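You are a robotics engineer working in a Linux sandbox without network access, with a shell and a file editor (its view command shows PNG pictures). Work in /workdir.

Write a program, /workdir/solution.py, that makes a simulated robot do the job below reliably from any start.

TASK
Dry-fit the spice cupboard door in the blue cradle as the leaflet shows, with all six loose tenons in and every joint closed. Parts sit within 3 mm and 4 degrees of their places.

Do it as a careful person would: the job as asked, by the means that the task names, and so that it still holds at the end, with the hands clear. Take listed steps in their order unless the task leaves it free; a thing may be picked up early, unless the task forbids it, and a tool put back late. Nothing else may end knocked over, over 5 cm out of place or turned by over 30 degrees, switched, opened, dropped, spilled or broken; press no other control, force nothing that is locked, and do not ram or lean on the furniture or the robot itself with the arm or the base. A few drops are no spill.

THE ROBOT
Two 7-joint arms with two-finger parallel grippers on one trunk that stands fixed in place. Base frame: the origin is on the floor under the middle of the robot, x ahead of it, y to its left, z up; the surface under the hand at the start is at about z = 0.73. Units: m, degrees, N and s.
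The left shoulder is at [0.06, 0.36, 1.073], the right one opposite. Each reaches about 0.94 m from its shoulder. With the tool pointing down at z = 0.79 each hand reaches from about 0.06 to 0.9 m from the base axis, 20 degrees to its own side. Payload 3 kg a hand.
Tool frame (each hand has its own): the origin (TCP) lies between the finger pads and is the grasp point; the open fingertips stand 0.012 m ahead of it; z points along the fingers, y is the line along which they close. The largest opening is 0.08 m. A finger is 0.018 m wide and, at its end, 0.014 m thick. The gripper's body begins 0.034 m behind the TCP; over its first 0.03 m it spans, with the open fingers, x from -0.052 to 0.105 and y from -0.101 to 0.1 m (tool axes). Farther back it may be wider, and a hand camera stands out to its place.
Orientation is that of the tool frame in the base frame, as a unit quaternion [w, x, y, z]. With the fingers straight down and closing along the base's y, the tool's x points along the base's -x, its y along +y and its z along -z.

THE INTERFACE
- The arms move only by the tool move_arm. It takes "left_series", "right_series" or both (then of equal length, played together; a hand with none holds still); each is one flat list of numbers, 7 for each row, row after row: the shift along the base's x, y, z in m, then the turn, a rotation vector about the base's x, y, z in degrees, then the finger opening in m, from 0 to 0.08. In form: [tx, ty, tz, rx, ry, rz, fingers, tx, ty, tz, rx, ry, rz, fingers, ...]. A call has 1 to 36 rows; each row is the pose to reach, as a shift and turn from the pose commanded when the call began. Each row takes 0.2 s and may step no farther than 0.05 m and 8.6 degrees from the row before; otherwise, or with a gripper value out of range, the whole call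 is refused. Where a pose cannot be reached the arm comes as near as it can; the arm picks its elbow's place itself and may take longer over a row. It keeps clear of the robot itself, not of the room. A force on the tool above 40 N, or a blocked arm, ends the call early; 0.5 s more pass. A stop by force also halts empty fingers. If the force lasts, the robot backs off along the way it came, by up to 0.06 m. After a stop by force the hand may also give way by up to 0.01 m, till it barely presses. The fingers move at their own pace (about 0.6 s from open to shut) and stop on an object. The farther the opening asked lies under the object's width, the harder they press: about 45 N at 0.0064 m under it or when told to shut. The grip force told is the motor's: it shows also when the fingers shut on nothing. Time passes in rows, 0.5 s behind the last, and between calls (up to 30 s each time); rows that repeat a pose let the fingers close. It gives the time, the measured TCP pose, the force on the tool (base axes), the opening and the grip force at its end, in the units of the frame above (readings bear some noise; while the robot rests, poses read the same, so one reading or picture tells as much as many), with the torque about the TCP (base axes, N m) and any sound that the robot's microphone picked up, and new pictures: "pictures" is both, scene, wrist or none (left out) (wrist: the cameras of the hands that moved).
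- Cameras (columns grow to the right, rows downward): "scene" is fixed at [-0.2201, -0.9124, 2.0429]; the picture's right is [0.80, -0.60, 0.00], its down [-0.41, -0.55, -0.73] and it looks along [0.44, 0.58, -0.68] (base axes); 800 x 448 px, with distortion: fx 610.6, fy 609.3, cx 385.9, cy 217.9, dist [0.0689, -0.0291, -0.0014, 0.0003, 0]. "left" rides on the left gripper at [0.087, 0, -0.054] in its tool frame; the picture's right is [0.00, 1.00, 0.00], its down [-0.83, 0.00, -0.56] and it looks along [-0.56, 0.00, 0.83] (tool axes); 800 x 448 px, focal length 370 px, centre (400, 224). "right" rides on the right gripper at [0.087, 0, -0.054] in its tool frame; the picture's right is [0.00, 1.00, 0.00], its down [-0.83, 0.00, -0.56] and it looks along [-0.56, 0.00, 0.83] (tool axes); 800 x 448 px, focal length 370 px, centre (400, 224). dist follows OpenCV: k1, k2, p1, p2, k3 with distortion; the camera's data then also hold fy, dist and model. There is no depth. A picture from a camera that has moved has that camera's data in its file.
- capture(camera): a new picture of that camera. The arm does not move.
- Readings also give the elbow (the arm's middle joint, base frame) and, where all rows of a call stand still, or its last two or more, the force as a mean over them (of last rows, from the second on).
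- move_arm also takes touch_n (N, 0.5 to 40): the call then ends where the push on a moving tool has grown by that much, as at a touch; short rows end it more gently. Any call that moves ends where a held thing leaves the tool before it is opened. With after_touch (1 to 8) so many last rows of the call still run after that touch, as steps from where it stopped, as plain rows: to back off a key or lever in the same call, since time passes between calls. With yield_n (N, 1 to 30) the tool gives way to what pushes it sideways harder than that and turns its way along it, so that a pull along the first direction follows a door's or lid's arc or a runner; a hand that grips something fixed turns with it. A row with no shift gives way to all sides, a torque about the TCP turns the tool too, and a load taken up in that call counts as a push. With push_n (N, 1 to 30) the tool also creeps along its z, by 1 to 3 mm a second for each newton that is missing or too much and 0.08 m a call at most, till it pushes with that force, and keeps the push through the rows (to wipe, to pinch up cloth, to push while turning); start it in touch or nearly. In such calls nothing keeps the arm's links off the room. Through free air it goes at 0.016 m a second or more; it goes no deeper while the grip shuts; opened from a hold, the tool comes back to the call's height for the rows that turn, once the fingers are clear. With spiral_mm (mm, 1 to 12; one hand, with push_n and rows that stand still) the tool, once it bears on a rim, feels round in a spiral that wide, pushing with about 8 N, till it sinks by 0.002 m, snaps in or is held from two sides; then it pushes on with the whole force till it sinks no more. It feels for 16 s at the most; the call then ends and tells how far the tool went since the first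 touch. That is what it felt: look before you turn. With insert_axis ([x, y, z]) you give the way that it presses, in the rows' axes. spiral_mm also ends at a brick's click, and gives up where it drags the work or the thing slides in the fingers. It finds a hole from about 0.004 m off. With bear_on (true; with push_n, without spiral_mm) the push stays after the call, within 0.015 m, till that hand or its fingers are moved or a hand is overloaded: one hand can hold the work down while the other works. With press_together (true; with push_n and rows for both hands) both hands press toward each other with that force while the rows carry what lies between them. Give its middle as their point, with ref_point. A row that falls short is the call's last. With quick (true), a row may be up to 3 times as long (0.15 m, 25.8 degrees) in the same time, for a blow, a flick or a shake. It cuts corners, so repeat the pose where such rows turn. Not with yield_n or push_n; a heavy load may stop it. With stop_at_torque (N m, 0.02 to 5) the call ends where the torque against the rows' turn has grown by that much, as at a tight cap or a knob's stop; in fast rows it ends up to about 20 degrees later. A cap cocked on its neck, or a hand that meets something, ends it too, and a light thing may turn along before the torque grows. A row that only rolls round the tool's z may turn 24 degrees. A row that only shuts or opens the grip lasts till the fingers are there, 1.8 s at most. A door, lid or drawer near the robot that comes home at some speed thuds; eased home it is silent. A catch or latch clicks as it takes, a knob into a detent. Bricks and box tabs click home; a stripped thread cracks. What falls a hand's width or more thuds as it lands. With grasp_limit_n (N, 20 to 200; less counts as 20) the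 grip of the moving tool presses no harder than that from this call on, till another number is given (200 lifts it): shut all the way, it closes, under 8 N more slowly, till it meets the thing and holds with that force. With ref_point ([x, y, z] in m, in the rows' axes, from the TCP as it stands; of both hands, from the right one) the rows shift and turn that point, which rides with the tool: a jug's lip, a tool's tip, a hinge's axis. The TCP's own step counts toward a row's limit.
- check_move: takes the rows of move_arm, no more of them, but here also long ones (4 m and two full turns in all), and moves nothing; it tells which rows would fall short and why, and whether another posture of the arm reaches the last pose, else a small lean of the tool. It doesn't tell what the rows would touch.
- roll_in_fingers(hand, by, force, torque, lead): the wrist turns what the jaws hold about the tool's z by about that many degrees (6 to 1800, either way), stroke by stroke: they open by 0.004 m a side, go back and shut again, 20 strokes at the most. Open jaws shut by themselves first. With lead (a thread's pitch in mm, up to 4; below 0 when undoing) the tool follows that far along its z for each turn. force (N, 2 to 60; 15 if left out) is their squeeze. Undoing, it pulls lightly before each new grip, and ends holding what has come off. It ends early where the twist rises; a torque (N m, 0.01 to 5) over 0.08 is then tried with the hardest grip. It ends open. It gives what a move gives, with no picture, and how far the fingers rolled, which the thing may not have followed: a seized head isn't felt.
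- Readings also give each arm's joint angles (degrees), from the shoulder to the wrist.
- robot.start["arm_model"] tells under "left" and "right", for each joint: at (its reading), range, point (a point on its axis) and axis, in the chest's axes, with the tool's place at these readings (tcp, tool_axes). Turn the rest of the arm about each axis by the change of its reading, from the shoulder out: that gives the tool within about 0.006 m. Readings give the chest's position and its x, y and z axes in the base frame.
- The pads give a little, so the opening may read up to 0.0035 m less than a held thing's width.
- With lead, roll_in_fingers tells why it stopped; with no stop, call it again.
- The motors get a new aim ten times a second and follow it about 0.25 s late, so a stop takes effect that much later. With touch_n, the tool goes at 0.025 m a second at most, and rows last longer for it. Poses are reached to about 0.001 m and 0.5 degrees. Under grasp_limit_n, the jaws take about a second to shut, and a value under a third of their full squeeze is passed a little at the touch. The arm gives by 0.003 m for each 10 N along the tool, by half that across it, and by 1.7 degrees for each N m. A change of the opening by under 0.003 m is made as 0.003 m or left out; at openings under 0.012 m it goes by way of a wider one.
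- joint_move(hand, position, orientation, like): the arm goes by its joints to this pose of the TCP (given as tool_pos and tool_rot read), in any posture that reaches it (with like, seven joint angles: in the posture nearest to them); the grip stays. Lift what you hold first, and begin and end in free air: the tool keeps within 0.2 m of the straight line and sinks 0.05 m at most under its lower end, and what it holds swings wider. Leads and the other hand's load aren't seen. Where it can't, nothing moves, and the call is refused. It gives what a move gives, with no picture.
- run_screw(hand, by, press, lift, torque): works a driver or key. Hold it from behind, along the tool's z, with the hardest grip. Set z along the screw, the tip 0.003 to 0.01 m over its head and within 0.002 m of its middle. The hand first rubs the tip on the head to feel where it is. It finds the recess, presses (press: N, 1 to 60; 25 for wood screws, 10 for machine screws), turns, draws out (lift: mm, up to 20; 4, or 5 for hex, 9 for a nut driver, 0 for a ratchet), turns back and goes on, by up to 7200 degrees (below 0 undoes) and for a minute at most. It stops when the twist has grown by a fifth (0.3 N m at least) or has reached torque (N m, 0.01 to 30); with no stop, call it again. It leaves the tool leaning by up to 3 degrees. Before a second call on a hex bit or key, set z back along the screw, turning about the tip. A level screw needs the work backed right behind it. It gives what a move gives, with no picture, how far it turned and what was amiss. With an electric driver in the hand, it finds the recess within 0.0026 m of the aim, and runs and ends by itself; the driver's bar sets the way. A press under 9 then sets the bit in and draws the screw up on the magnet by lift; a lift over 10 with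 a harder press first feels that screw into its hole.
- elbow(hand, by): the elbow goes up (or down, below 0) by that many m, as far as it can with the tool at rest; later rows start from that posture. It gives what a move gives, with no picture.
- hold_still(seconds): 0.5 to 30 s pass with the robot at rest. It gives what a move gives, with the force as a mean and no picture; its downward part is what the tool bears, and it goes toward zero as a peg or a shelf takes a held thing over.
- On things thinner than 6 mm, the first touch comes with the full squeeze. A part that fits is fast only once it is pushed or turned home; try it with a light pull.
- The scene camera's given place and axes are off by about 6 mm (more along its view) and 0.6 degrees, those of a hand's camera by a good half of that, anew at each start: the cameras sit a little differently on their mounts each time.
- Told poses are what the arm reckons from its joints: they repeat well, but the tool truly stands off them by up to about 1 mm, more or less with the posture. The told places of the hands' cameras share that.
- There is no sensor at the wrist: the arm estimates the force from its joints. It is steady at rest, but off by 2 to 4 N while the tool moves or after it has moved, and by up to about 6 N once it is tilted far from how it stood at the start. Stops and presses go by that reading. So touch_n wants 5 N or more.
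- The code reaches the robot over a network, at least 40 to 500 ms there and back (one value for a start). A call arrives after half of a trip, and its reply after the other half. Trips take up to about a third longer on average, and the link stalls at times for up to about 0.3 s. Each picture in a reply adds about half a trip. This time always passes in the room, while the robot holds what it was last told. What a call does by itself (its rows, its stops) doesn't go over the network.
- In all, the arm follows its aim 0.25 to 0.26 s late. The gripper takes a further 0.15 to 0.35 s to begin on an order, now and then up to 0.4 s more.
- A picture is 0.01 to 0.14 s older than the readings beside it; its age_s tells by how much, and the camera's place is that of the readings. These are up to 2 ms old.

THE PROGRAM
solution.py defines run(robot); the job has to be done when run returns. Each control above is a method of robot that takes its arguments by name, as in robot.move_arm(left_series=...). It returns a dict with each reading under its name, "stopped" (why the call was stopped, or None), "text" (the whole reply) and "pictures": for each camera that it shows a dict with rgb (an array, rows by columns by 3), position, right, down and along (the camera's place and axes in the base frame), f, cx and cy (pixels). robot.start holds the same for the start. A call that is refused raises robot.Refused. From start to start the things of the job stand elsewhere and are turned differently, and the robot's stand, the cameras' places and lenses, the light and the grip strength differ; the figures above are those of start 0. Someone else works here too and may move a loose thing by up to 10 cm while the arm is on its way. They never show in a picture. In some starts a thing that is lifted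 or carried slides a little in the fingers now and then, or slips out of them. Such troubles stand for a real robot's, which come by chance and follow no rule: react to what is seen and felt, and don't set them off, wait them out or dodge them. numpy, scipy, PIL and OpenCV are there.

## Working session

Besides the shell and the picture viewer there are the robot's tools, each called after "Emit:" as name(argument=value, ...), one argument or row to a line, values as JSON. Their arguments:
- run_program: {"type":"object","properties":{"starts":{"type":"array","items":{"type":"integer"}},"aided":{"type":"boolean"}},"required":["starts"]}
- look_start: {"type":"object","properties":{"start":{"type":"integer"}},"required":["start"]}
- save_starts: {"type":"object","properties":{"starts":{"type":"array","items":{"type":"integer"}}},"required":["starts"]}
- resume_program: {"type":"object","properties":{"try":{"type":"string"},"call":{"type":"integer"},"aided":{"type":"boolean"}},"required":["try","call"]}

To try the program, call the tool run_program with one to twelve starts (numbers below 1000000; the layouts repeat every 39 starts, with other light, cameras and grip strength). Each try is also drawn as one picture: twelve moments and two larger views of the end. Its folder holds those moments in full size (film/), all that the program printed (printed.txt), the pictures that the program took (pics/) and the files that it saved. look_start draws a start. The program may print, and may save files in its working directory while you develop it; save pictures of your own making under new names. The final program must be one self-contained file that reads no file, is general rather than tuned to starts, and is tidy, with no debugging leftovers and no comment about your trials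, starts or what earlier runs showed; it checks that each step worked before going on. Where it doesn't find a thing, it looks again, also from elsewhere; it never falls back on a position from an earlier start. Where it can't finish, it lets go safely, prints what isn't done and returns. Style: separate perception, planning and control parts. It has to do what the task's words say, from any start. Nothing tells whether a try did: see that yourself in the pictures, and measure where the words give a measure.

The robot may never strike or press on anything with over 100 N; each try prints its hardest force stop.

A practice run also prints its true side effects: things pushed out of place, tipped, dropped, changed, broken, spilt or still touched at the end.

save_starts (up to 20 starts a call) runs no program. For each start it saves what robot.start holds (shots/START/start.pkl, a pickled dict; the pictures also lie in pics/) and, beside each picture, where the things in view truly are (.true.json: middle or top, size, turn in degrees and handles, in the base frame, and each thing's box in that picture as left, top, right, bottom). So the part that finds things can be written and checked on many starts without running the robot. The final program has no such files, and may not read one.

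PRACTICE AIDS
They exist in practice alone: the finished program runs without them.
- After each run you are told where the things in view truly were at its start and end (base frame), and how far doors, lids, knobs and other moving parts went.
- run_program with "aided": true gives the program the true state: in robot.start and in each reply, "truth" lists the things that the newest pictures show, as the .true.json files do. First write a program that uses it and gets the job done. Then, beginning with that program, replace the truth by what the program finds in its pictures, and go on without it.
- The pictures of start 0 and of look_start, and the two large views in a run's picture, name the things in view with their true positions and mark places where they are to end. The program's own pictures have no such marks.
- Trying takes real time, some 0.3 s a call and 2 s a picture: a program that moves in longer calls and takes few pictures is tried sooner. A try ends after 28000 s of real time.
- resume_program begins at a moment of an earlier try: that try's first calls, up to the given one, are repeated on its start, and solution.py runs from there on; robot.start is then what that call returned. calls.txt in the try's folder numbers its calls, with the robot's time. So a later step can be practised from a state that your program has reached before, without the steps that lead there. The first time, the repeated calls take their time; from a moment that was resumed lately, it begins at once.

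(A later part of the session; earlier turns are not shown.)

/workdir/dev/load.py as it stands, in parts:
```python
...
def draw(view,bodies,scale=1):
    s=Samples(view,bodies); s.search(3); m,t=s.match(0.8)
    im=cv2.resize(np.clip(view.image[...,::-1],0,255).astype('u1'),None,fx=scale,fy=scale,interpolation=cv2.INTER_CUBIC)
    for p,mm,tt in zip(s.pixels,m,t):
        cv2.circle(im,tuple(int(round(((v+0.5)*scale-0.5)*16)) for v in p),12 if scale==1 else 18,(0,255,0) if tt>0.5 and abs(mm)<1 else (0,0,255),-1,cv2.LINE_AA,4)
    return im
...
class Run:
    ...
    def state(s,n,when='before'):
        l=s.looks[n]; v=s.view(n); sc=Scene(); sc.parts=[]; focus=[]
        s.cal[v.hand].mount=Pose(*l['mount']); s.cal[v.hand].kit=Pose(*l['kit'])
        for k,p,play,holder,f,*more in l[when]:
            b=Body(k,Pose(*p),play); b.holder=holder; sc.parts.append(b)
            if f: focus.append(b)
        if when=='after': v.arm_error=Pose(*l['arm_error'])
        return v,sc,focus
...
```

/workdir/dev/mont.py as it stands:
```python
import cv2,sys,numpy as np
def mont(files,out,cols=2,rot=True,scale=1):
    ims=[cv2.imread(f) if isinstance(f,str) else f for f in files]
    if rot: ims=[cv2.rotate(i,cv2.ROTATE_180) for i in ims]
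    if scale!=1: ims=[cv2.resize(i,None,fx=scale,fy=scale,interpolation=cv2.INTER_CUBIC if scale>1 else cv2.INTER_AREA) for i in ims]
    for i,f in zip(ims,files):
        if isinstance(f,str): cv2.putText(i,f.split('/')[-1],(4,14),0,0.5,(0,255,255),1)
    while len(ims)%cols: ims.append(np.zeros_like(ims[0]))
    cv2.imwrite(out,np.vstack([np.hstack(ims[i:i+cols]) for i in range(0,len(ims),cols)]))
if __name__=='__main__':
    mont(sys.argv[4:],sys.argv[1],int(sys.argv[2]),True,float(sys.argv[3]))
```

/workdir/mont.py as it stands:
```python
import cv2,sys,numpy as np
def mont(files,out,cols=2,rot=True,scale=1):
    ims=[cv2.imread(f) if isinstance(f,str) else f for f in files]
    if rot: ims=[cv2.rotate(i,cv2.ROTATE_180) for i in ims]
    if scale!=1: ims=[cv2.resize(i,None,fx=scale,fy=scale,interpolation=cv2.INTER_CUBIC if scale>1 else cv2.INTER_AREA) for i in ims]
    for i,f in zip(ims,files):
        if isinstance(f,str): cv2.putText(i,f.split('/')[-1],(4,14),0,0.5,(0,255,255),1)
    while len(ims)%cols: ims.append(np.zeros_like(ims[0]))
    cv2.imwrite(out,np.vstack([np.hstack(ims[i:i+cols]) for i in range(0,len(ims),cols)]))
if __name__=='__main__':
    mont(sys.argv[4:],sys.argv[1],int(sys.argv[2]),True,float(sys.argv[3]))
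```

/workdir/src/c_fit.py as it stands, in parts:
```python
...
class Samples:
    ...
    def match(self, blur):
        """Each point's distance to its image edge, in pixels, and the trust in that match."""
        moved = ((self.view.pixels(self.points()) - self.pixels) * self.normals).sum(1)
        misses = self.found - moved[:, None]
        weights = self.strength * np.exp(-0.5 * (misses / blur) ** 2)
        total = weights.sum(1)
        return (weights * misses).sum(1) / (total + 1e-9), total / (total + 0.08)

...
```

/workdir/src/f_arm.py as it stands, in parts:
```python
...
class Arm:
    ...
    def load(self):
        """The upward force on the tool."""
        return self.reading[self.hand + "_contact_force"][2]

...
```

```bash
cd /workdir; grep -hE "push|===" runs/012_start97/log.txt | awk '/===/{print $3,$4,$5; n=0; next} n++<4' | cut -c1-100 | head -70; cat > /tmp/a.py <<'E'
exec(open('/workdir/dev/load.py').read())
for name,ns in (('012_start39',(34,35,36,239,240,241,242,243,244)),('012_start97',(106,107))):
    R=Run(name)
    for n in ns:
        _,kw,r=R.log['calls'][n-1]; h='left' if 'left_series' in kw else 'right'; s=np.array(kw[h+'_series']).reshape(-1,7)
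        print(n,h,len(s),s[-1,:3]*1000,(np.array(r[h+'_tool_pos'])-R.origin)*1000,r[h+'_contact_force'],r[h+'_finger_gap'],r['clock'],r['stopped'] and r['stopped'][:30],[l for l in r['text'].split('\n') if 'heard' in l or 'short' in l])
E
python3 /tmp/a.py
```

```text
bottom stile at
 41    push 17.5 -> 18.2 off [-0.3  0. ] F[-2.9, 0.9, -5.2] at [ 0.1 -0.1]
 42    push -3.0 -> 0.8 off [-0.  -0.3] F[-4.8, 2.0, 3.9] at [ 0.1 -0.1]
 43    push 0.3 -> 0.8 off [-0.1 -0.3] F[-1.5, 0.0, -2.3] at [ 0.1 -0.1]
 47    push -3.0 -> 2.0 off [-0.4  0.1] F[-4.8, 4.3, 8.5] at [-0.1  0.1]
tenon at [-180.
 62    push 14.5 -> 21.8 off [0.5 0.6] F[-6.4, 3.4, 11.6] at [  0.6 137.9]
 63    push 25.0 -> 24.6 off [0.2 0.6] F[-1.6, 0.0, -2.8] at [  0.6 137.9]
 64    push 14.5 -> 22.5 off [0.7 0.4] F[-7.6, 3.5, 14.9] at [  1.2 137.7]
 65    push 25.0 -> 25.0 off [-0.1  0.2] F[-1.9, 0.1, -2.1] at [  1.2 137.7]
tenon at [-124.9
 89    push 14.5 -> 14.0 off [-0.7 -0.1] F[0.1, 1.1, -3.1] at [ 0.3 -1.1]
 90    push 2.0 -> 6.0 off [-0.2 -0.1] F[-2.3, 4.5, 4.6] at [ 0.3 -1.1]
 91    push 5.0 -> 6.0 off [-0.2 -0.1] F[-0.8, 3.3, -0.2] at [ 0.3 -1.1]
 95    push -3.0 -> 3.8 off [ 0.6 -0.2] F[-0.7, 1.3, 10.3] at [ 0.2 -0.3]
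tenon at [-125.1
tenon at [-180.2
145    push 14.5 -> 14.3 off [-0.4  0.2] F[-1.2, 1.1, -1.1] at [   0.4 -142.1]
146    push 2.0 -> 5.8 off [ 0.4 -0.5] F[-2.4, 2.2, 4.4] at [   0.4 -142.1]
147    push 4.8 -> 5.8 off [ 0.4 -0.6] F[-1.4, 2.0, 0.6] at [   0.4 -142.1]
151    push -3.0 -> 4.0 off [ 1.  -1.2] F[-1.4, 2.1, 8.2] at [   0.5 -146.8]
end rail at
196    push 12.5 -> 12.2 off [ 0.  -0.4] F[-0.9, -0.8, 1.3] at [   0.2 -141.9]
197    push -3.0 -> 1.2 off [0.3 0.3] F[-3.3, 0.5, 10.6] at [   0.2 -141.9]
198    push -6.2 -> 1.1 off [0.8 0.3] F[-5.3, -0.1, 18.0] at [   0.2 -141.9]
199    push 0.6 -> 1.3 off [-0.1  0. ] F[-1.2, 1.2, 2.5] at [   0.2 -141.9]
twin rail at
221    push 12.5 -> 20.3 off [ 0.5 -0.3] F[-0.4, 3.1, 12.6] at [-0.3 -4.5]
222    push 23.0 -> 23.1 off [0.3 0.3] F[1.4, 1.5, -2.0] at [-0.3 -4.5]
223    push 12.5 -> 20.1 off [ 0.3 -0.4] F[-0.2, 3.6, 11.5] at [ 0.3 -4.7]
224    push 23.0 -> 23.1 off [-0.2  0.2] F[1.4, 2.3, -1.9] at [ 0.3 -4.7]
end rail at
265    push 12.5 -> 12.4 off [-0.2  0.1] F[-1.1, 2.4, -2.9] at [  0.2 140.8]
266    push -3.0 -> 1.0 off [ 0.1 -0.8] F[-2.6, 2.2, 5.0] at [  0.2 140.8]
267    push -6.9 -> 0.9 off [ 0.2 -1.1] F[-3.2, 1.9, 11.1] at [  0.2 140.8]
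268    push 0.4 -> 1.1 off [ 0.  -0.4] F[0.1, 1.4, -1.5] at [  0.2 140.8]
panel at [
312    push 126.5 -> 126.5 off [-0.5  0.2] F[-1.5, -2.1, 2.3] at [ 0.3 67.4]
314    push -3.0 -> 2.3 off [0.1 0.7] F[-4.0, -1.2, 12.3] at [ 0.3 67.4]
315    push 1.8 -> 2.5 off [0.3 0.2] F[-3.6, -1.0, 4.7] at [ 0.3 67.4]
319    push -3.0 -> 3.2 off [ 1.4 -0.3] F[-0.3, -1.9, 10.0] at [ 0.2 69.5]
panel at [
333    push 126.5 -> 126.4 off [-0.8  0.3] F[-1.7, 0.7, 2.3] at [  0.6 -71.1]
335    push -3.0 -> 1.7 off [0.2 0.7] F[-4.1, -0.1, 11.4] at [  0.6 -71.1]
336    push 1.2 -> 2.2 off [-0.2  0.1] F[-2.3, -0.8, 3.2] at [  0.6 -71.1]
340    push -3.0 -> 2.2 off [0.7 0.2] F[-2.3, 0.1, 10.8] at [  0.5 -69.9]
tenon at [-124.8
381    push 14.5 -> 17.3 off [0.4 0.2] F[-3.6, -3.3, 5.9] at [  0.7 140.8]
382    push 2.0 -> 10.8 off [0.7 0.5] F[-3.6, -1.8, 12.9] at [  0.7 140.8]
383    push 9.8 -> 10.7 off [0.1 0.3] F[-2.6, -0.7, 2.2] at [  0.7 140.8]
387    push -3.0 -> 5.5 off [1.1 1.2] F[-1.3, -2.2, 15.5] at [  0.8 147.9]
tenon at [-180.3
403    push 14.5 -> 17.1 off [0.7 0.3] F[-2.5, -1.5, 6.3] at [ 0.9 -0.6]
404    push 2.0 -> 11.9 off [0.9 0.9] F[-1.7, -2.7, 19.5] at [ 0.9 -0.6]
405    push 10.9 -> 11.9 off [-0.3  0.5] F[0.1, -1.0, 3.3] at [ 0.9 -0.6]
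409    push -3.0 -> 6.4 off [0.6 1.9] F[-1.3, 1.4, 18.6] at [1. 4.]
34 left 5 [ 0.03  0.02 35.22] [-189.4    0.3   69. ] [-1.0, 0.1, -2.6] 0.0199 84.7 None []
35 left 19 [190.18   0.16  21.19] [-189.8    0.1  120.7] [0.3, 0.8, -1.3] 0.0 85.8 stopped in row 3 (left hand):  []
36 left 24 [-49.27  80.54 257.69] [-239.6   80.5  378.3] [-0.8, 0.4, -0.3] 0.0796 91.2 None []
239 right 5 [-1.64 -0.05 34.94] [  43.2 -289.4  161.1] [0.0, 2.1, -0.9] 0.0055 420.1 None []
240 right 17 [-41.17 219.48 168.11] [  1.6 -69.7 329.3] [0.1, -1.0, 0.0] 0.0055 424.1 None []
241 right 1 [0. 0. 0.] [  1.6 -69.8 329.6] [0.1, -1.0, -0.1] 0.0055 424.8 None []
242 right 6 [  1.03   4.69 -20.38] [  2.3 -63.4 314.8] [0.4, 2.7, 9.1] 0.0055 426.8 None []
243 right 3 [ 0.48 -1.7  -5.76] [  3.3 -66.3 306.1] [-0.2, 2.8, 4.7] 0.0059 427.9 None []
244 right 15 [-348.3 -493.7   74.9] [-345.6 -560.2  377.8] [0.5, 0.8, -2.0] 0.0055 431.5 None []
106 left 5 [-0.11  0.04 35.16] [-125.8 -293.5   74.8] [0.8, 0.7, -2.4] 0.0073 216.4 None []
107 left 16 [126.22 152.49  41.95] [ -22.5 -169.3  146.5] [-0.2, 1.9, -1.3] 0.0 219.2 stopped in row 11 (left hand): ['heard: thud']
```

```bash
cd /workdir; cat > dev/show.py <<'E'
import sys,glob,re
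d=glob.glob('/workdir/runs/%s*'%sys.argv[1])[0]; a,b=int(sys.argv[2]),int(sys.argv[3]); n=0
for l in open(d+'/log.txt'):
    m=re.match(r'\s{0,2}(\d+) ',l)
    if m: n=int(m.group(1))
    if a<=n<=b: print(re.sub(r' +',' ',l.rstrip())[:170])
E
cat > dev/brief.sh <<'E'
for d in /workdir/runs/$1*; do echo "## $d"; grep -E "${2:-MISHAP|truth new|search|end real|Traceback|NOTE}" $d/log.txt | sed -E 's/ +/ /g' | cut -c1-${3:-170}; done
E
python3 dev/show.py 012_start39 213 245; python3 dev/show.py 012_start97 209 222;  python3 dev/show.py 012_start97 51 77 | grep -v look | head -30
cat > /tmp/a.py <<'E'
exec(open('/workdir/dev/load.py').read())
ims=[]
for name,n in (('012_start39',241),('012_start39',220),('012_start97',220),('012_start97',61)):
    R=Run(name); v,sc,f=R.state(n,'after'); ims.append(draw(v,[sc.kit]+sc.parts,2)[:,400:1200])
cv2.imwrite('/workdir/v/a.png',np.vstack([np.hstack(ims[:2]),np.hstack(ims[2:])]))
E
python3 /tmp/a.py
```

```text
213 look r tcp[ 1. -141. 222.3] arm[ 0.2 -0.2 -0.6] kit 772/0.92
 end rail 172/0.99 at[ 0.9 -140. 120.1] moved[ 1.3 -0.5 0.6 0.5 0. -0.1] err[-0.1 0. 0.1] yaw-0 tilt1
 bottom stile 8/0.88 at[-0.4 -0.1 35.4] moved[ 0.1 0.3 -0. 0.1 -0. -0.1] err[-0.4 -1.1 1.4] yaw+0 tilt0
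213 === panel at [ -13.1 -290.5] -> left panel [ 0. 70.5] by right grasp [ 0. -20. 0.] [ 0. 0. 57.4] open 28 cost 3.0 clock 377.6 real 468
215 look r tcp[ -15.2 -291.2 174.2] arm[ 1. -0.7 0.6] kit 802/0.89
 panel 108/1.00 at[ -13. -290.5 73. ] moved[-0. -0.1 0.1 -0.2 0.1 0. ] err[ 0. -0.5 0. ] yaw+0 tilt3
217 grip 0 gap 5.9 force 26.8
220 look r tcp[ -0.6 68.8 335. ] arm[ 0.7 0.3 -1.7] kit 445/0.95
 HELD panel 177/0.90 at[ -0.8 68.5 278.1] moved[-0.2 0.4 0.6 0.2 -0.2 0.3] err[-0.8 -1.5 2.1] yaw+0 tilt0
 end rail 62/0.69 at[ -0. 141.2 120. ] moved[-1.3 0. 0. 0.1 -0.1 -0.6] err[-0. 0.2 1. ] yaw-1 tilt0
 bottom stile 3/1.00 at[-0.5 -0.2 35.4] moved[-0. 0.1 0. -0. -0. 0. ] err[-0.5 -1.2 1.4] yaw+0 tilt0
222 look r tcp[ 0.3 71.6 312.8] arm[ 0.6 0.3 -1.1] kit 482/0.96
 HELD panel 169/0.88 at[ -0.1 70.7 256.2] moved[-0.4 -0. 0.3 -0.1 -0.2 -0. ] err[-1.1 -1.3 2.2] yaw+0 tilt0
 end rail 75/0.68 at[ -0. 141.6 120. ] moved[-0.4 -0. -0. -0.1 -0. 0.2] err[-0. 0.6 1. ] yaw-0 tilt0
 bottom stile 5/0.80 at[-0.6 -0.2 35.4] moved[ 0. 0.1 -0. -0. 0. 0.1] err[-0.6 -1.2 1.4] yaw+0 tilt0
223 push 126.5 -> 126.3 off [0.2 0.1] F[1.0, -0.1, 1.7] at [ 0.2 71.8]
225 push -3.0 -> 2.3 off [ 0.6 -0.3] F[-0.5, -0.7, 9.0] at [ 0.2 71.8]
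226 push 1.8 -> 2.3 off [-0.3 0.2] F[1.3, 0.0, 0.8] at [ 0.2 71.8]
227 grip 18 gap 17.9 force 0.1
229 grip 0 gap 0.0 force 21.1
230 push -3.0 -> 2.4 off [0.8 0.2] F[0.3, -0.6, 7.7] at [ 0.1 76.2]
231 push 1.9 -> 2.5 off [-0.5 0.1] F[0.9, -0.9, 0.5] at [ 0.1 76.2]
232 PRESSED left panel proud 2.4
234 look r tcp[ 0.7 71.7 229.3] arm[ 0.8 -0. -0.8] kit 664/0.97
 panel 30/1.00 at[ 0.2 70.8 118. ] moved[ 0. -0.3 0. 0. 0. -0. ] err[ 0.2 -1.2 0. ] yaw+0 tilt0
 end rail 150/0.95 at[ 0.4 141.7 120.1] moved[-0.1 0.4 0.1 0.2 0.1 0.1] err[ 0.4 -0.3 1.1] yaw-0 tilt0
 bottom stile 15/0.60 at[-1.2 -0.2 35.4] moved[-0. 0.6 -0. -0.1 0. -0. ] err[-1.2 -1.2 1.4] yaw+0 tilt0
 twin rail 73/0.96 at[ 0.3 0.3 120. ] moved[ 0.3 -0.1 -0.1 0.1 0.3 -0.2] err[ 0.3 -0.7 1. ] yaw-0 tilt0
234 === panel at [ 47.3 -289.7] -> right panel [ 0. -70.5] by right grasp [0. 0. 0.] [ 0. 0. 55.] open 28 cost 0.0 clock 410.5 real 520
236 look r tcp[ 45.4 -289.6 172.4] arm[ 0.3 -0.5 0.5] kit 1005/0.84
 panel 115/0.94 at[ 47.1 -289.9 73. ] moved[-0.2 0.2 0. -0.5 0. -0.5] err[0.1 0.1 0. ] yaw-0 tilt3
238 grip 0 gap 5.9 force 26.8
241 look r tcp[ -0.2 -69.9 332.2] arm[ 0. 1. -1.] kit 628/0.94
 HELD panel 130/0.58 at[ -0.2 -70.2 276.4] moved[-0.1 0.4 -0.8 -0.6 -4.2 0.7] err[-2.2 0.8 15.4] yaw+1 tilt0
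 twin rail 32/1.00 at[ -0.4 1.2 120.1] moved[ 0.9 0.7 0. -0.2 0.1 0.1] err[-0.4 0.2 1.1] yaw+0 tilt0
 bottom stile 34/0.74 at[-1.2 -0.1 35.4] moved[-0. 0.3 0. -0. -0. 0.3] err[-1.2 -1.1 1.4] yaw+0 tilt0
 end rail 49/1.00 at[ 0.6 -140.1 120.1] moved[-0.2 0.6 0. -0.2 -0. -0. ] err[-0.4 -0.1 0.1] yaw-0 tilt1
 low: end rail(0,141) 26/0.42
243 MISHAP the right hand doesn't get to its place
245 end real 553
209 === twin rail at [-79. 361.3] -> middle rail [0. 0.] by left grasp [180. 0. 0.] [ 0. 0. 48.5] open 42 cost 0.0 clock 450.3 real 483
211 look l tcp[-78.7 362.2 156.8] arm[ 0.9 1. -0.1] kit 722/0.97
 twin rail 257/0.99 at[-78.7 361.4 63.1] moved[-0.1 -0.3 0.4 0.1 -0.1 0.4] err[0.3 0.4 1.1] yaw+0 tilt0
213 look l tcp[-78.7 361.7 111.3] arm[1.1 0.8 0. ] kit 555/0.99
 twin rail 321/0.97 at[-78.5 361.3 63. ] moved[-0.2 -0.1 -0.2 0. -0.2 0.1] err[0.5 0.3 1. ] yaw+0 tilt0
215 grip 0 gap 20.1 force 43.6
218 look l tcp[ -0.3 -2.1 212.1] arm[ 1.7 -0.3 -0.7] kit 563/0.83
 HELD twin rail 319/0.93 at[ -0.1 -1.6 164.2] moved[0.5 0. 0.4 0.2 0.4 0.1] err[-1.1 0.4 2.2] yaw+0 tilt0
 bottom stile 127/0.99 at[-0. -3.9 35.4] moved[-0. 0.3 0. -0. -0. 0.1] err[-0. -4.9 1.4] yaw+0 tilt0
220 look l tcp[ -0.5 -5.2 191.4] arm[ 1.7 -0.2 -0.5] kit 544/0.82
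 HELD twin rail 319/0.90 at[ -0.3 -4.7 143.5] moved[ 0. -0. -0. -0. -0. 0.] err[-1.3 0.3 1.5] yaw+0 tilt0
 bottom stile 129/1.00 at[-0.1 -3.9 35.4] moved[-0. 0.1 0. -0. -0. 0. ] err[-0.1 -4.9 1.4] yaw+0 tilt0
221 push 12.5 -> 20.3 off [ 0.5 -0.3] F[-0.4, 3.1, 12.6] at [-0.3 -4.5]
222 push 23.0 -> 23.1 off [0.3 0.3] F[1.4, 1.5, -2.0] at [-0.3 -4.5]
 bottom stile 436/1.00 at[ 0.5 -0.8 34.7] moved[-0.8 -0.5 0.2 0. -0. 0. ] err[-0.5 -0.8 0.7] yaw+0 tilt0
 51 === tenon at [-180. -245.] -> lower left tenon [ 0. 141.] by left grasp [180. 0. 0.] [ 0. 0. 15.7] open 30 cost 0.0 clock 124.1 real 123
 tenon 17/0.82 at[-180.2 -245. 24. ] moved[ 0. 0.2 -0. -0.3 -0. -0.6] err[-0.2 0. -0. ] yaw-1 tilt0
 55 grip 0 gap 7.3 force 42.9
 HELD tenon 28/0.93 at[ 0.6 144.2 101.2] moved[ 2.5 0.4 0.1 0.4 -1.8 0.1] err[-0.4 2.2 3.2] yaw+0 tilt1
 bottom stile 148/0.93 at[ 0.5 -0.1 34.8] moved[ 0.7 -0. 0.1 0.1 -0. 0. ] err[-0.5 -0.1 0.8] yaw+0 tilt0
 HELD tenon 34/0.88 at[ 1.1 140.5 81.4] moved[-0.3 0.1 -0.8 0.8 4.1 -0. ] err[0.1 2.5 2.4] yaw+0 tilt2
 bottom stile 144/0.96 at[ 0.7 0.2 34.9] moved[ 0.3 -0.1 0.1 -0. -0. 0. ] err[-0.3 0.2 0.9] yaw+0 tilt0
 62 push 14.5 -> 21.8 off [0.5 0.6] F[-6.4, 3.4, 11.6] at [ 0.6 137.9]
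 63 push 25.0 -> 24.6 off [0.2 0.6] F[-1.6, 0.0, -2.8] at [ 0.6 137.9]
 64 push 14.5 -> 22.5 off [0.7 0.4] F[-7.6, 3.5, 14.9] at [ 1.2 137.7]
 65 push 25.0 -> 25.0 off [-0.1 0.2] F[-1.9, 0.1, -2.1] at [ 1.2 137.7]
 66 push 14.5 -> 14.3 off [0.1 0.2] F[-1.0, -0.3, -1.7] at [ 0.3 138.7]
 67 push 2.0 -> 8.2 off [0.7 0.1] F[-6.2, 1.5, 10.8] at [ 0.3 138.7]
 68 push 7.2 -> 8.3 off [0.6 0.1] F[-2.1, -0.3, 0.3] at [ 0.3 138.7]
 69 grip 20 gap 20.1 force 0.1
 71 grip 0 gap 0.0 force 31.4
 72 push -3.0 -> 7.3 off [1.5 0.1] F[-5.1, 3.2, 19.7] at [ 0. 142.]
 73 push -9.5 -> 6.9 off [ 2.5 -0.3] F[-7.7, 4.5, 28.0] at [ 0. 142.]
 74 push -11.4 -> 3.0 off [ 1.9 -0.4] F[-7.4, 2.2, 25.3] at [ 0. 142.]
 75 push -14.8 -> 2.0 off [ 2. -0.5] F[-10.3, 3.3, 32.5] at [ 0. 142.]
 76 push 1.5 -> 2.4 off [ 0.6 -0.5] F[-0.6, -1.6, 1.2] at [ 0. 142.]
 77 PRESSED lower left tenon proud 2.0
```

View /workdir/v/a.png

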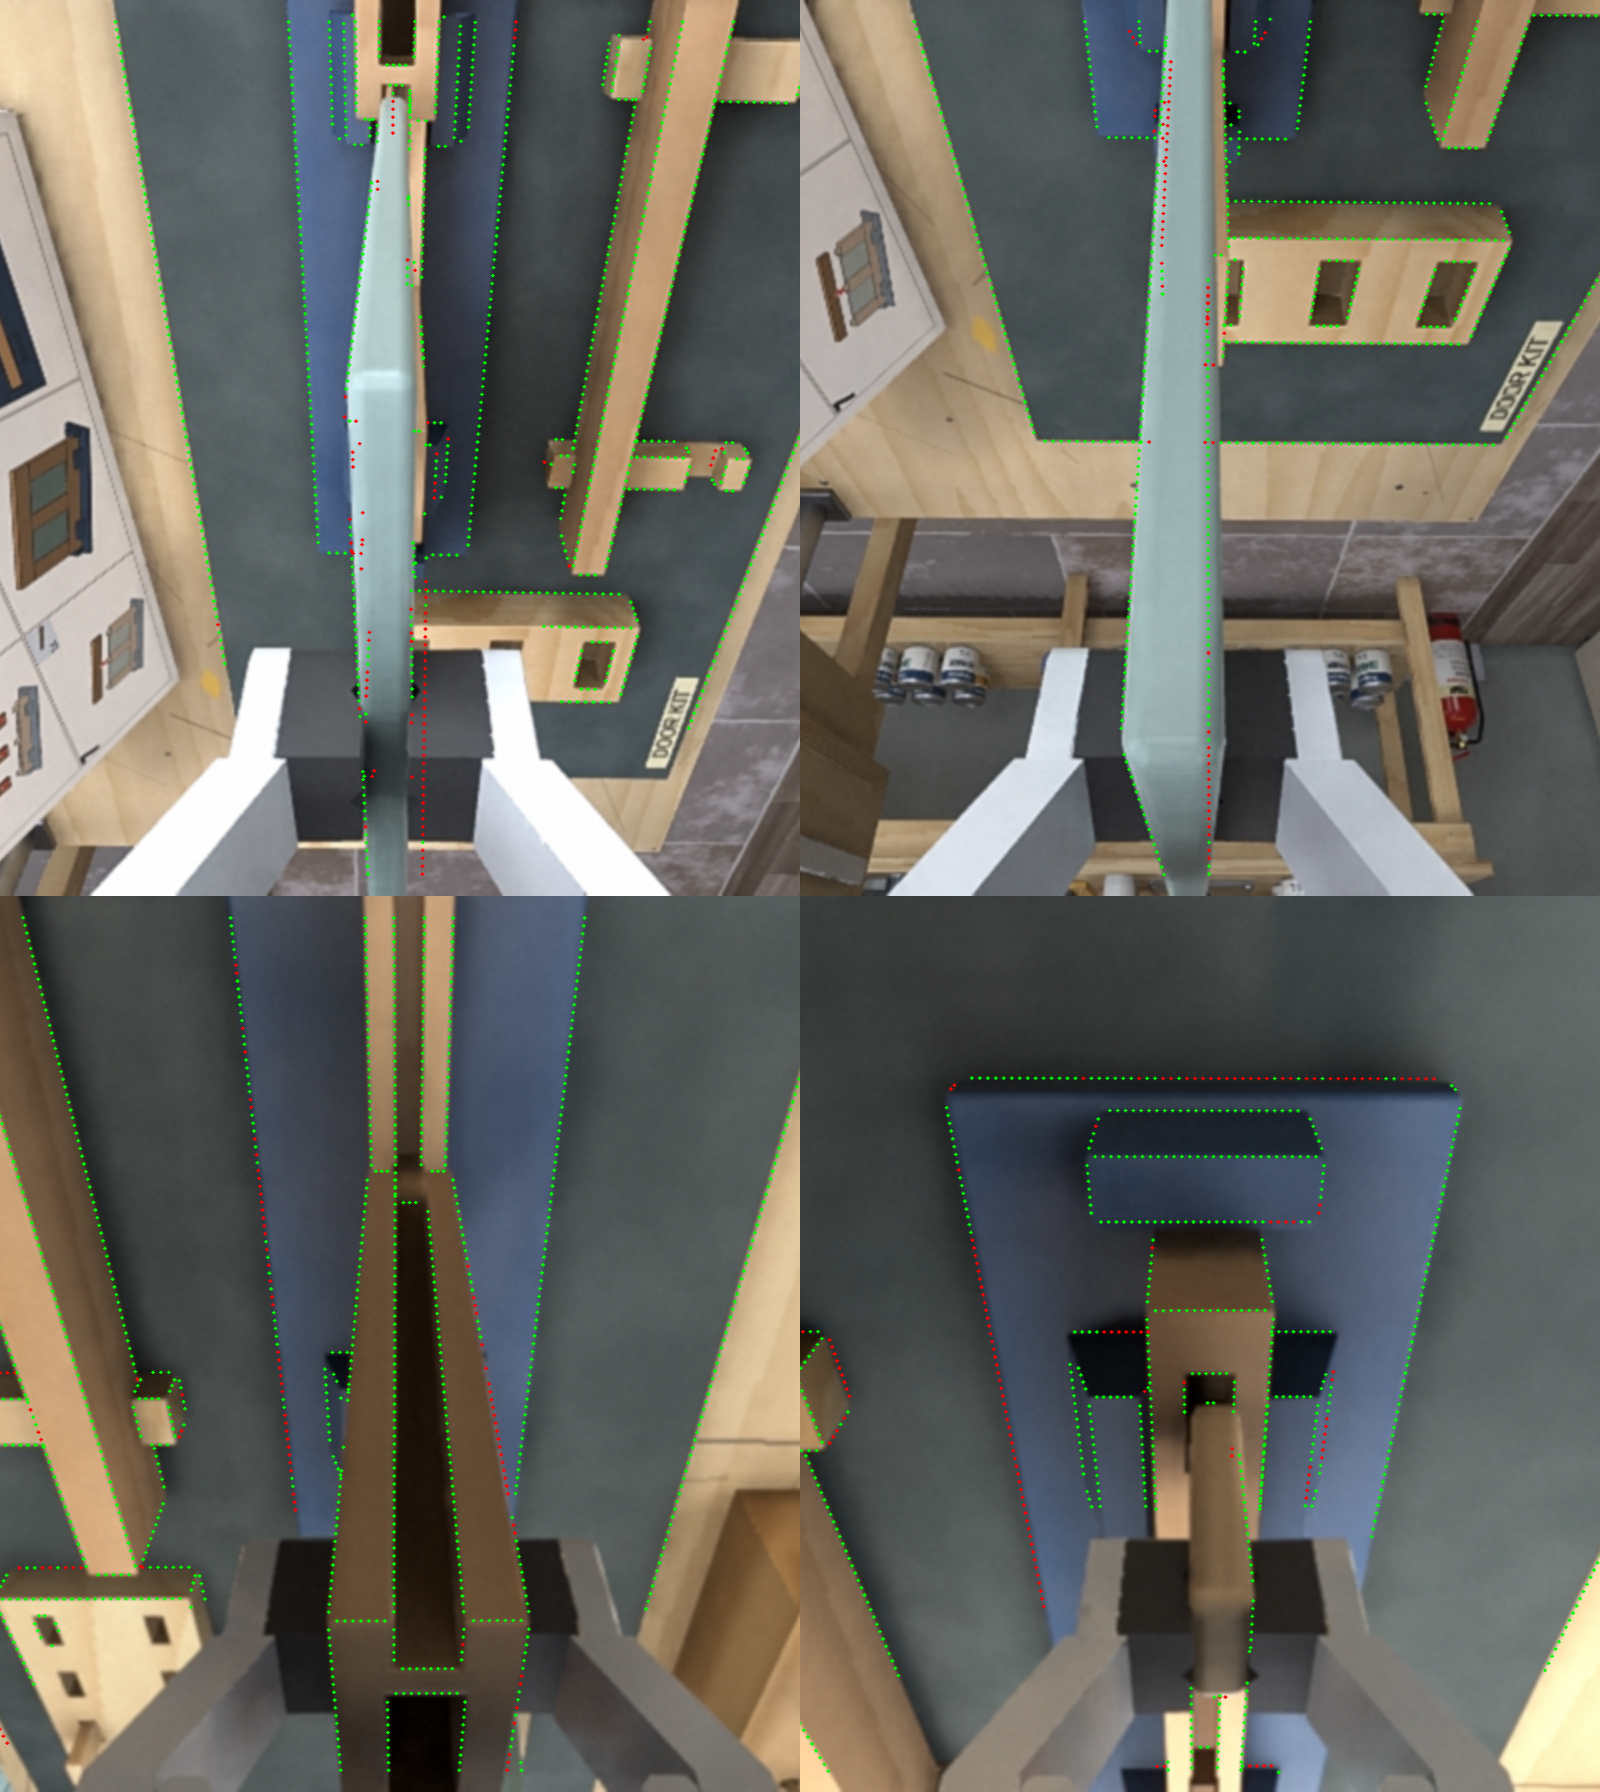

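```bash
cd /workdir; cat > /tmp/a.py <<'E'
exec(open('/workdir/dev/load.py').read())
R=Run('012_start97'); ims=[]
for n,l in R.looks.items():
    i=[k for k,p in enumerate(l['after']) if p[0]=='bottom stile'][0]; d=(l['after'][i][1][0]-l['before'][i][1][0])*1000
    if abs(d[1])>0.45 and not l['after'][i][3]:
        print(n,l['hand'],l['after'][i][1][0]*1000,d,l['evidence'][i],l['after'][i][4])
        if n>100 and len(ims)<4: v,sc,f=R.state(n,'after'); ims.append(draw(v,[sc.kit]+[b for b in sc.parts],2)[:,400:1200])
cv2.imwrite('/workdir/v/a.png',np.hstack(ims[:3]))
E
python3 /tmp/a.py; grep -A4 "grip 0 gap 0.0" runs/012_start39/log.txt | grep -E "push" | sed -n 3,14p | cut -c1-90
```

```text
33 left [-190.74    1.39   27.1 ] [0.13 1.27 0.24] (445, 430) True
51 left [ 0.48 -0.76 34.68] [ 0.48 -0.76  0.18] (436, 435) True
59 left [ 0.52 -0.09 34.79] [0.04 0.67 0.11] (148, 138) True
79 left [ 0.2  -0.74 34.96] [-0.46 -0.91  0.06] (241, 239) True
86 left [ 0.03  0.21 35.06] [-0.06  1.09  0.11] (318, 308) True
88 left [ 0.12 -0.53 35.19] [ 0.1  -0.75  0.13] (326, 321) True
101 left [ 0.08 -0.08 35.26] [-0.04  0.45  0.07] (396, 391) True
157 left [ 0.07  0.4  35.33] [-0.17  0.57  0.06] (196, 190) True
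193 right [-0.05 -0.52 35.33] [-0.13 -0.92 -0.  ] (31, 31) True
208 right [ 0.22 -4.   35.35] [ 0.25 -3.5   0.01] (80, 72) True
262 left [ 0.41 -0.67 35.45] [ 0.23  2.98 -0.01] (34, 34) True
277 left [ 0.19 -1.27 35.45] [-0.25 -0.56  0.  ] (8, 8) True
 86    push -3.0 -> 4.4 off [ 1.2 -0.1] F[-1.8, 1.2, 12.8] at [  0.7 132.1]
 87    push -13.0 -> 1.4 off [ 2.  -0.4] F[-5.7, 1.7, 24.8] at [  0.7 132.1]
 88    push -16.7 -> 1.3 off [ 2.1 -0.5] F[-8.8, 2.5, 33.1] at [  0.7 132.1]
 89    push 0.8 -> 2.1 off [0.9 0.2] F[0.0, 0.6, 3.0] at [  0.7 132.1]
108    push -3.0 -> 5.1 off [ 1.7 -0.7] F[-2.2, 2.0, 13.1] at [ 0.1 -0.4]
109    push -13.0 -> 2.2 off [ 2.8 -1. ] F[-5.7, 4.5, 24.3] at [ 0.1 -0.4]
110    push -16.8 -> 2.1 off [ 2.8 -1. ] F[-6.6, 4.5, 31.2] at [ 0.1 -0.4]
111    push 1.6 -> 2.4 off [ 0.7 -0. ] F[-0.1, 1.4, 1.1] at [ 0.1 -0.4]
130    push -3.0 -> 6.3 off [ 1.9 -0.5] F[-3.5, 2.0, 12.2] at [   0.6 -149. ]
131    push -13.0 -> 5.9 off [ 2.4 -0.7] F[-7.9, 6.3, 28.3] at [   0.6 -149. ]
132    push -14.7 -> 5.6 off [ 2.5 -0.8] F[-8.7, 6.8, 30.0] at [   0.6 -149. ]
133    push 5.1 -> 4.8 off [ 0.4 -0.4] F[0.0, 1.3, -0.6] at [   0.6 -149. ]
```

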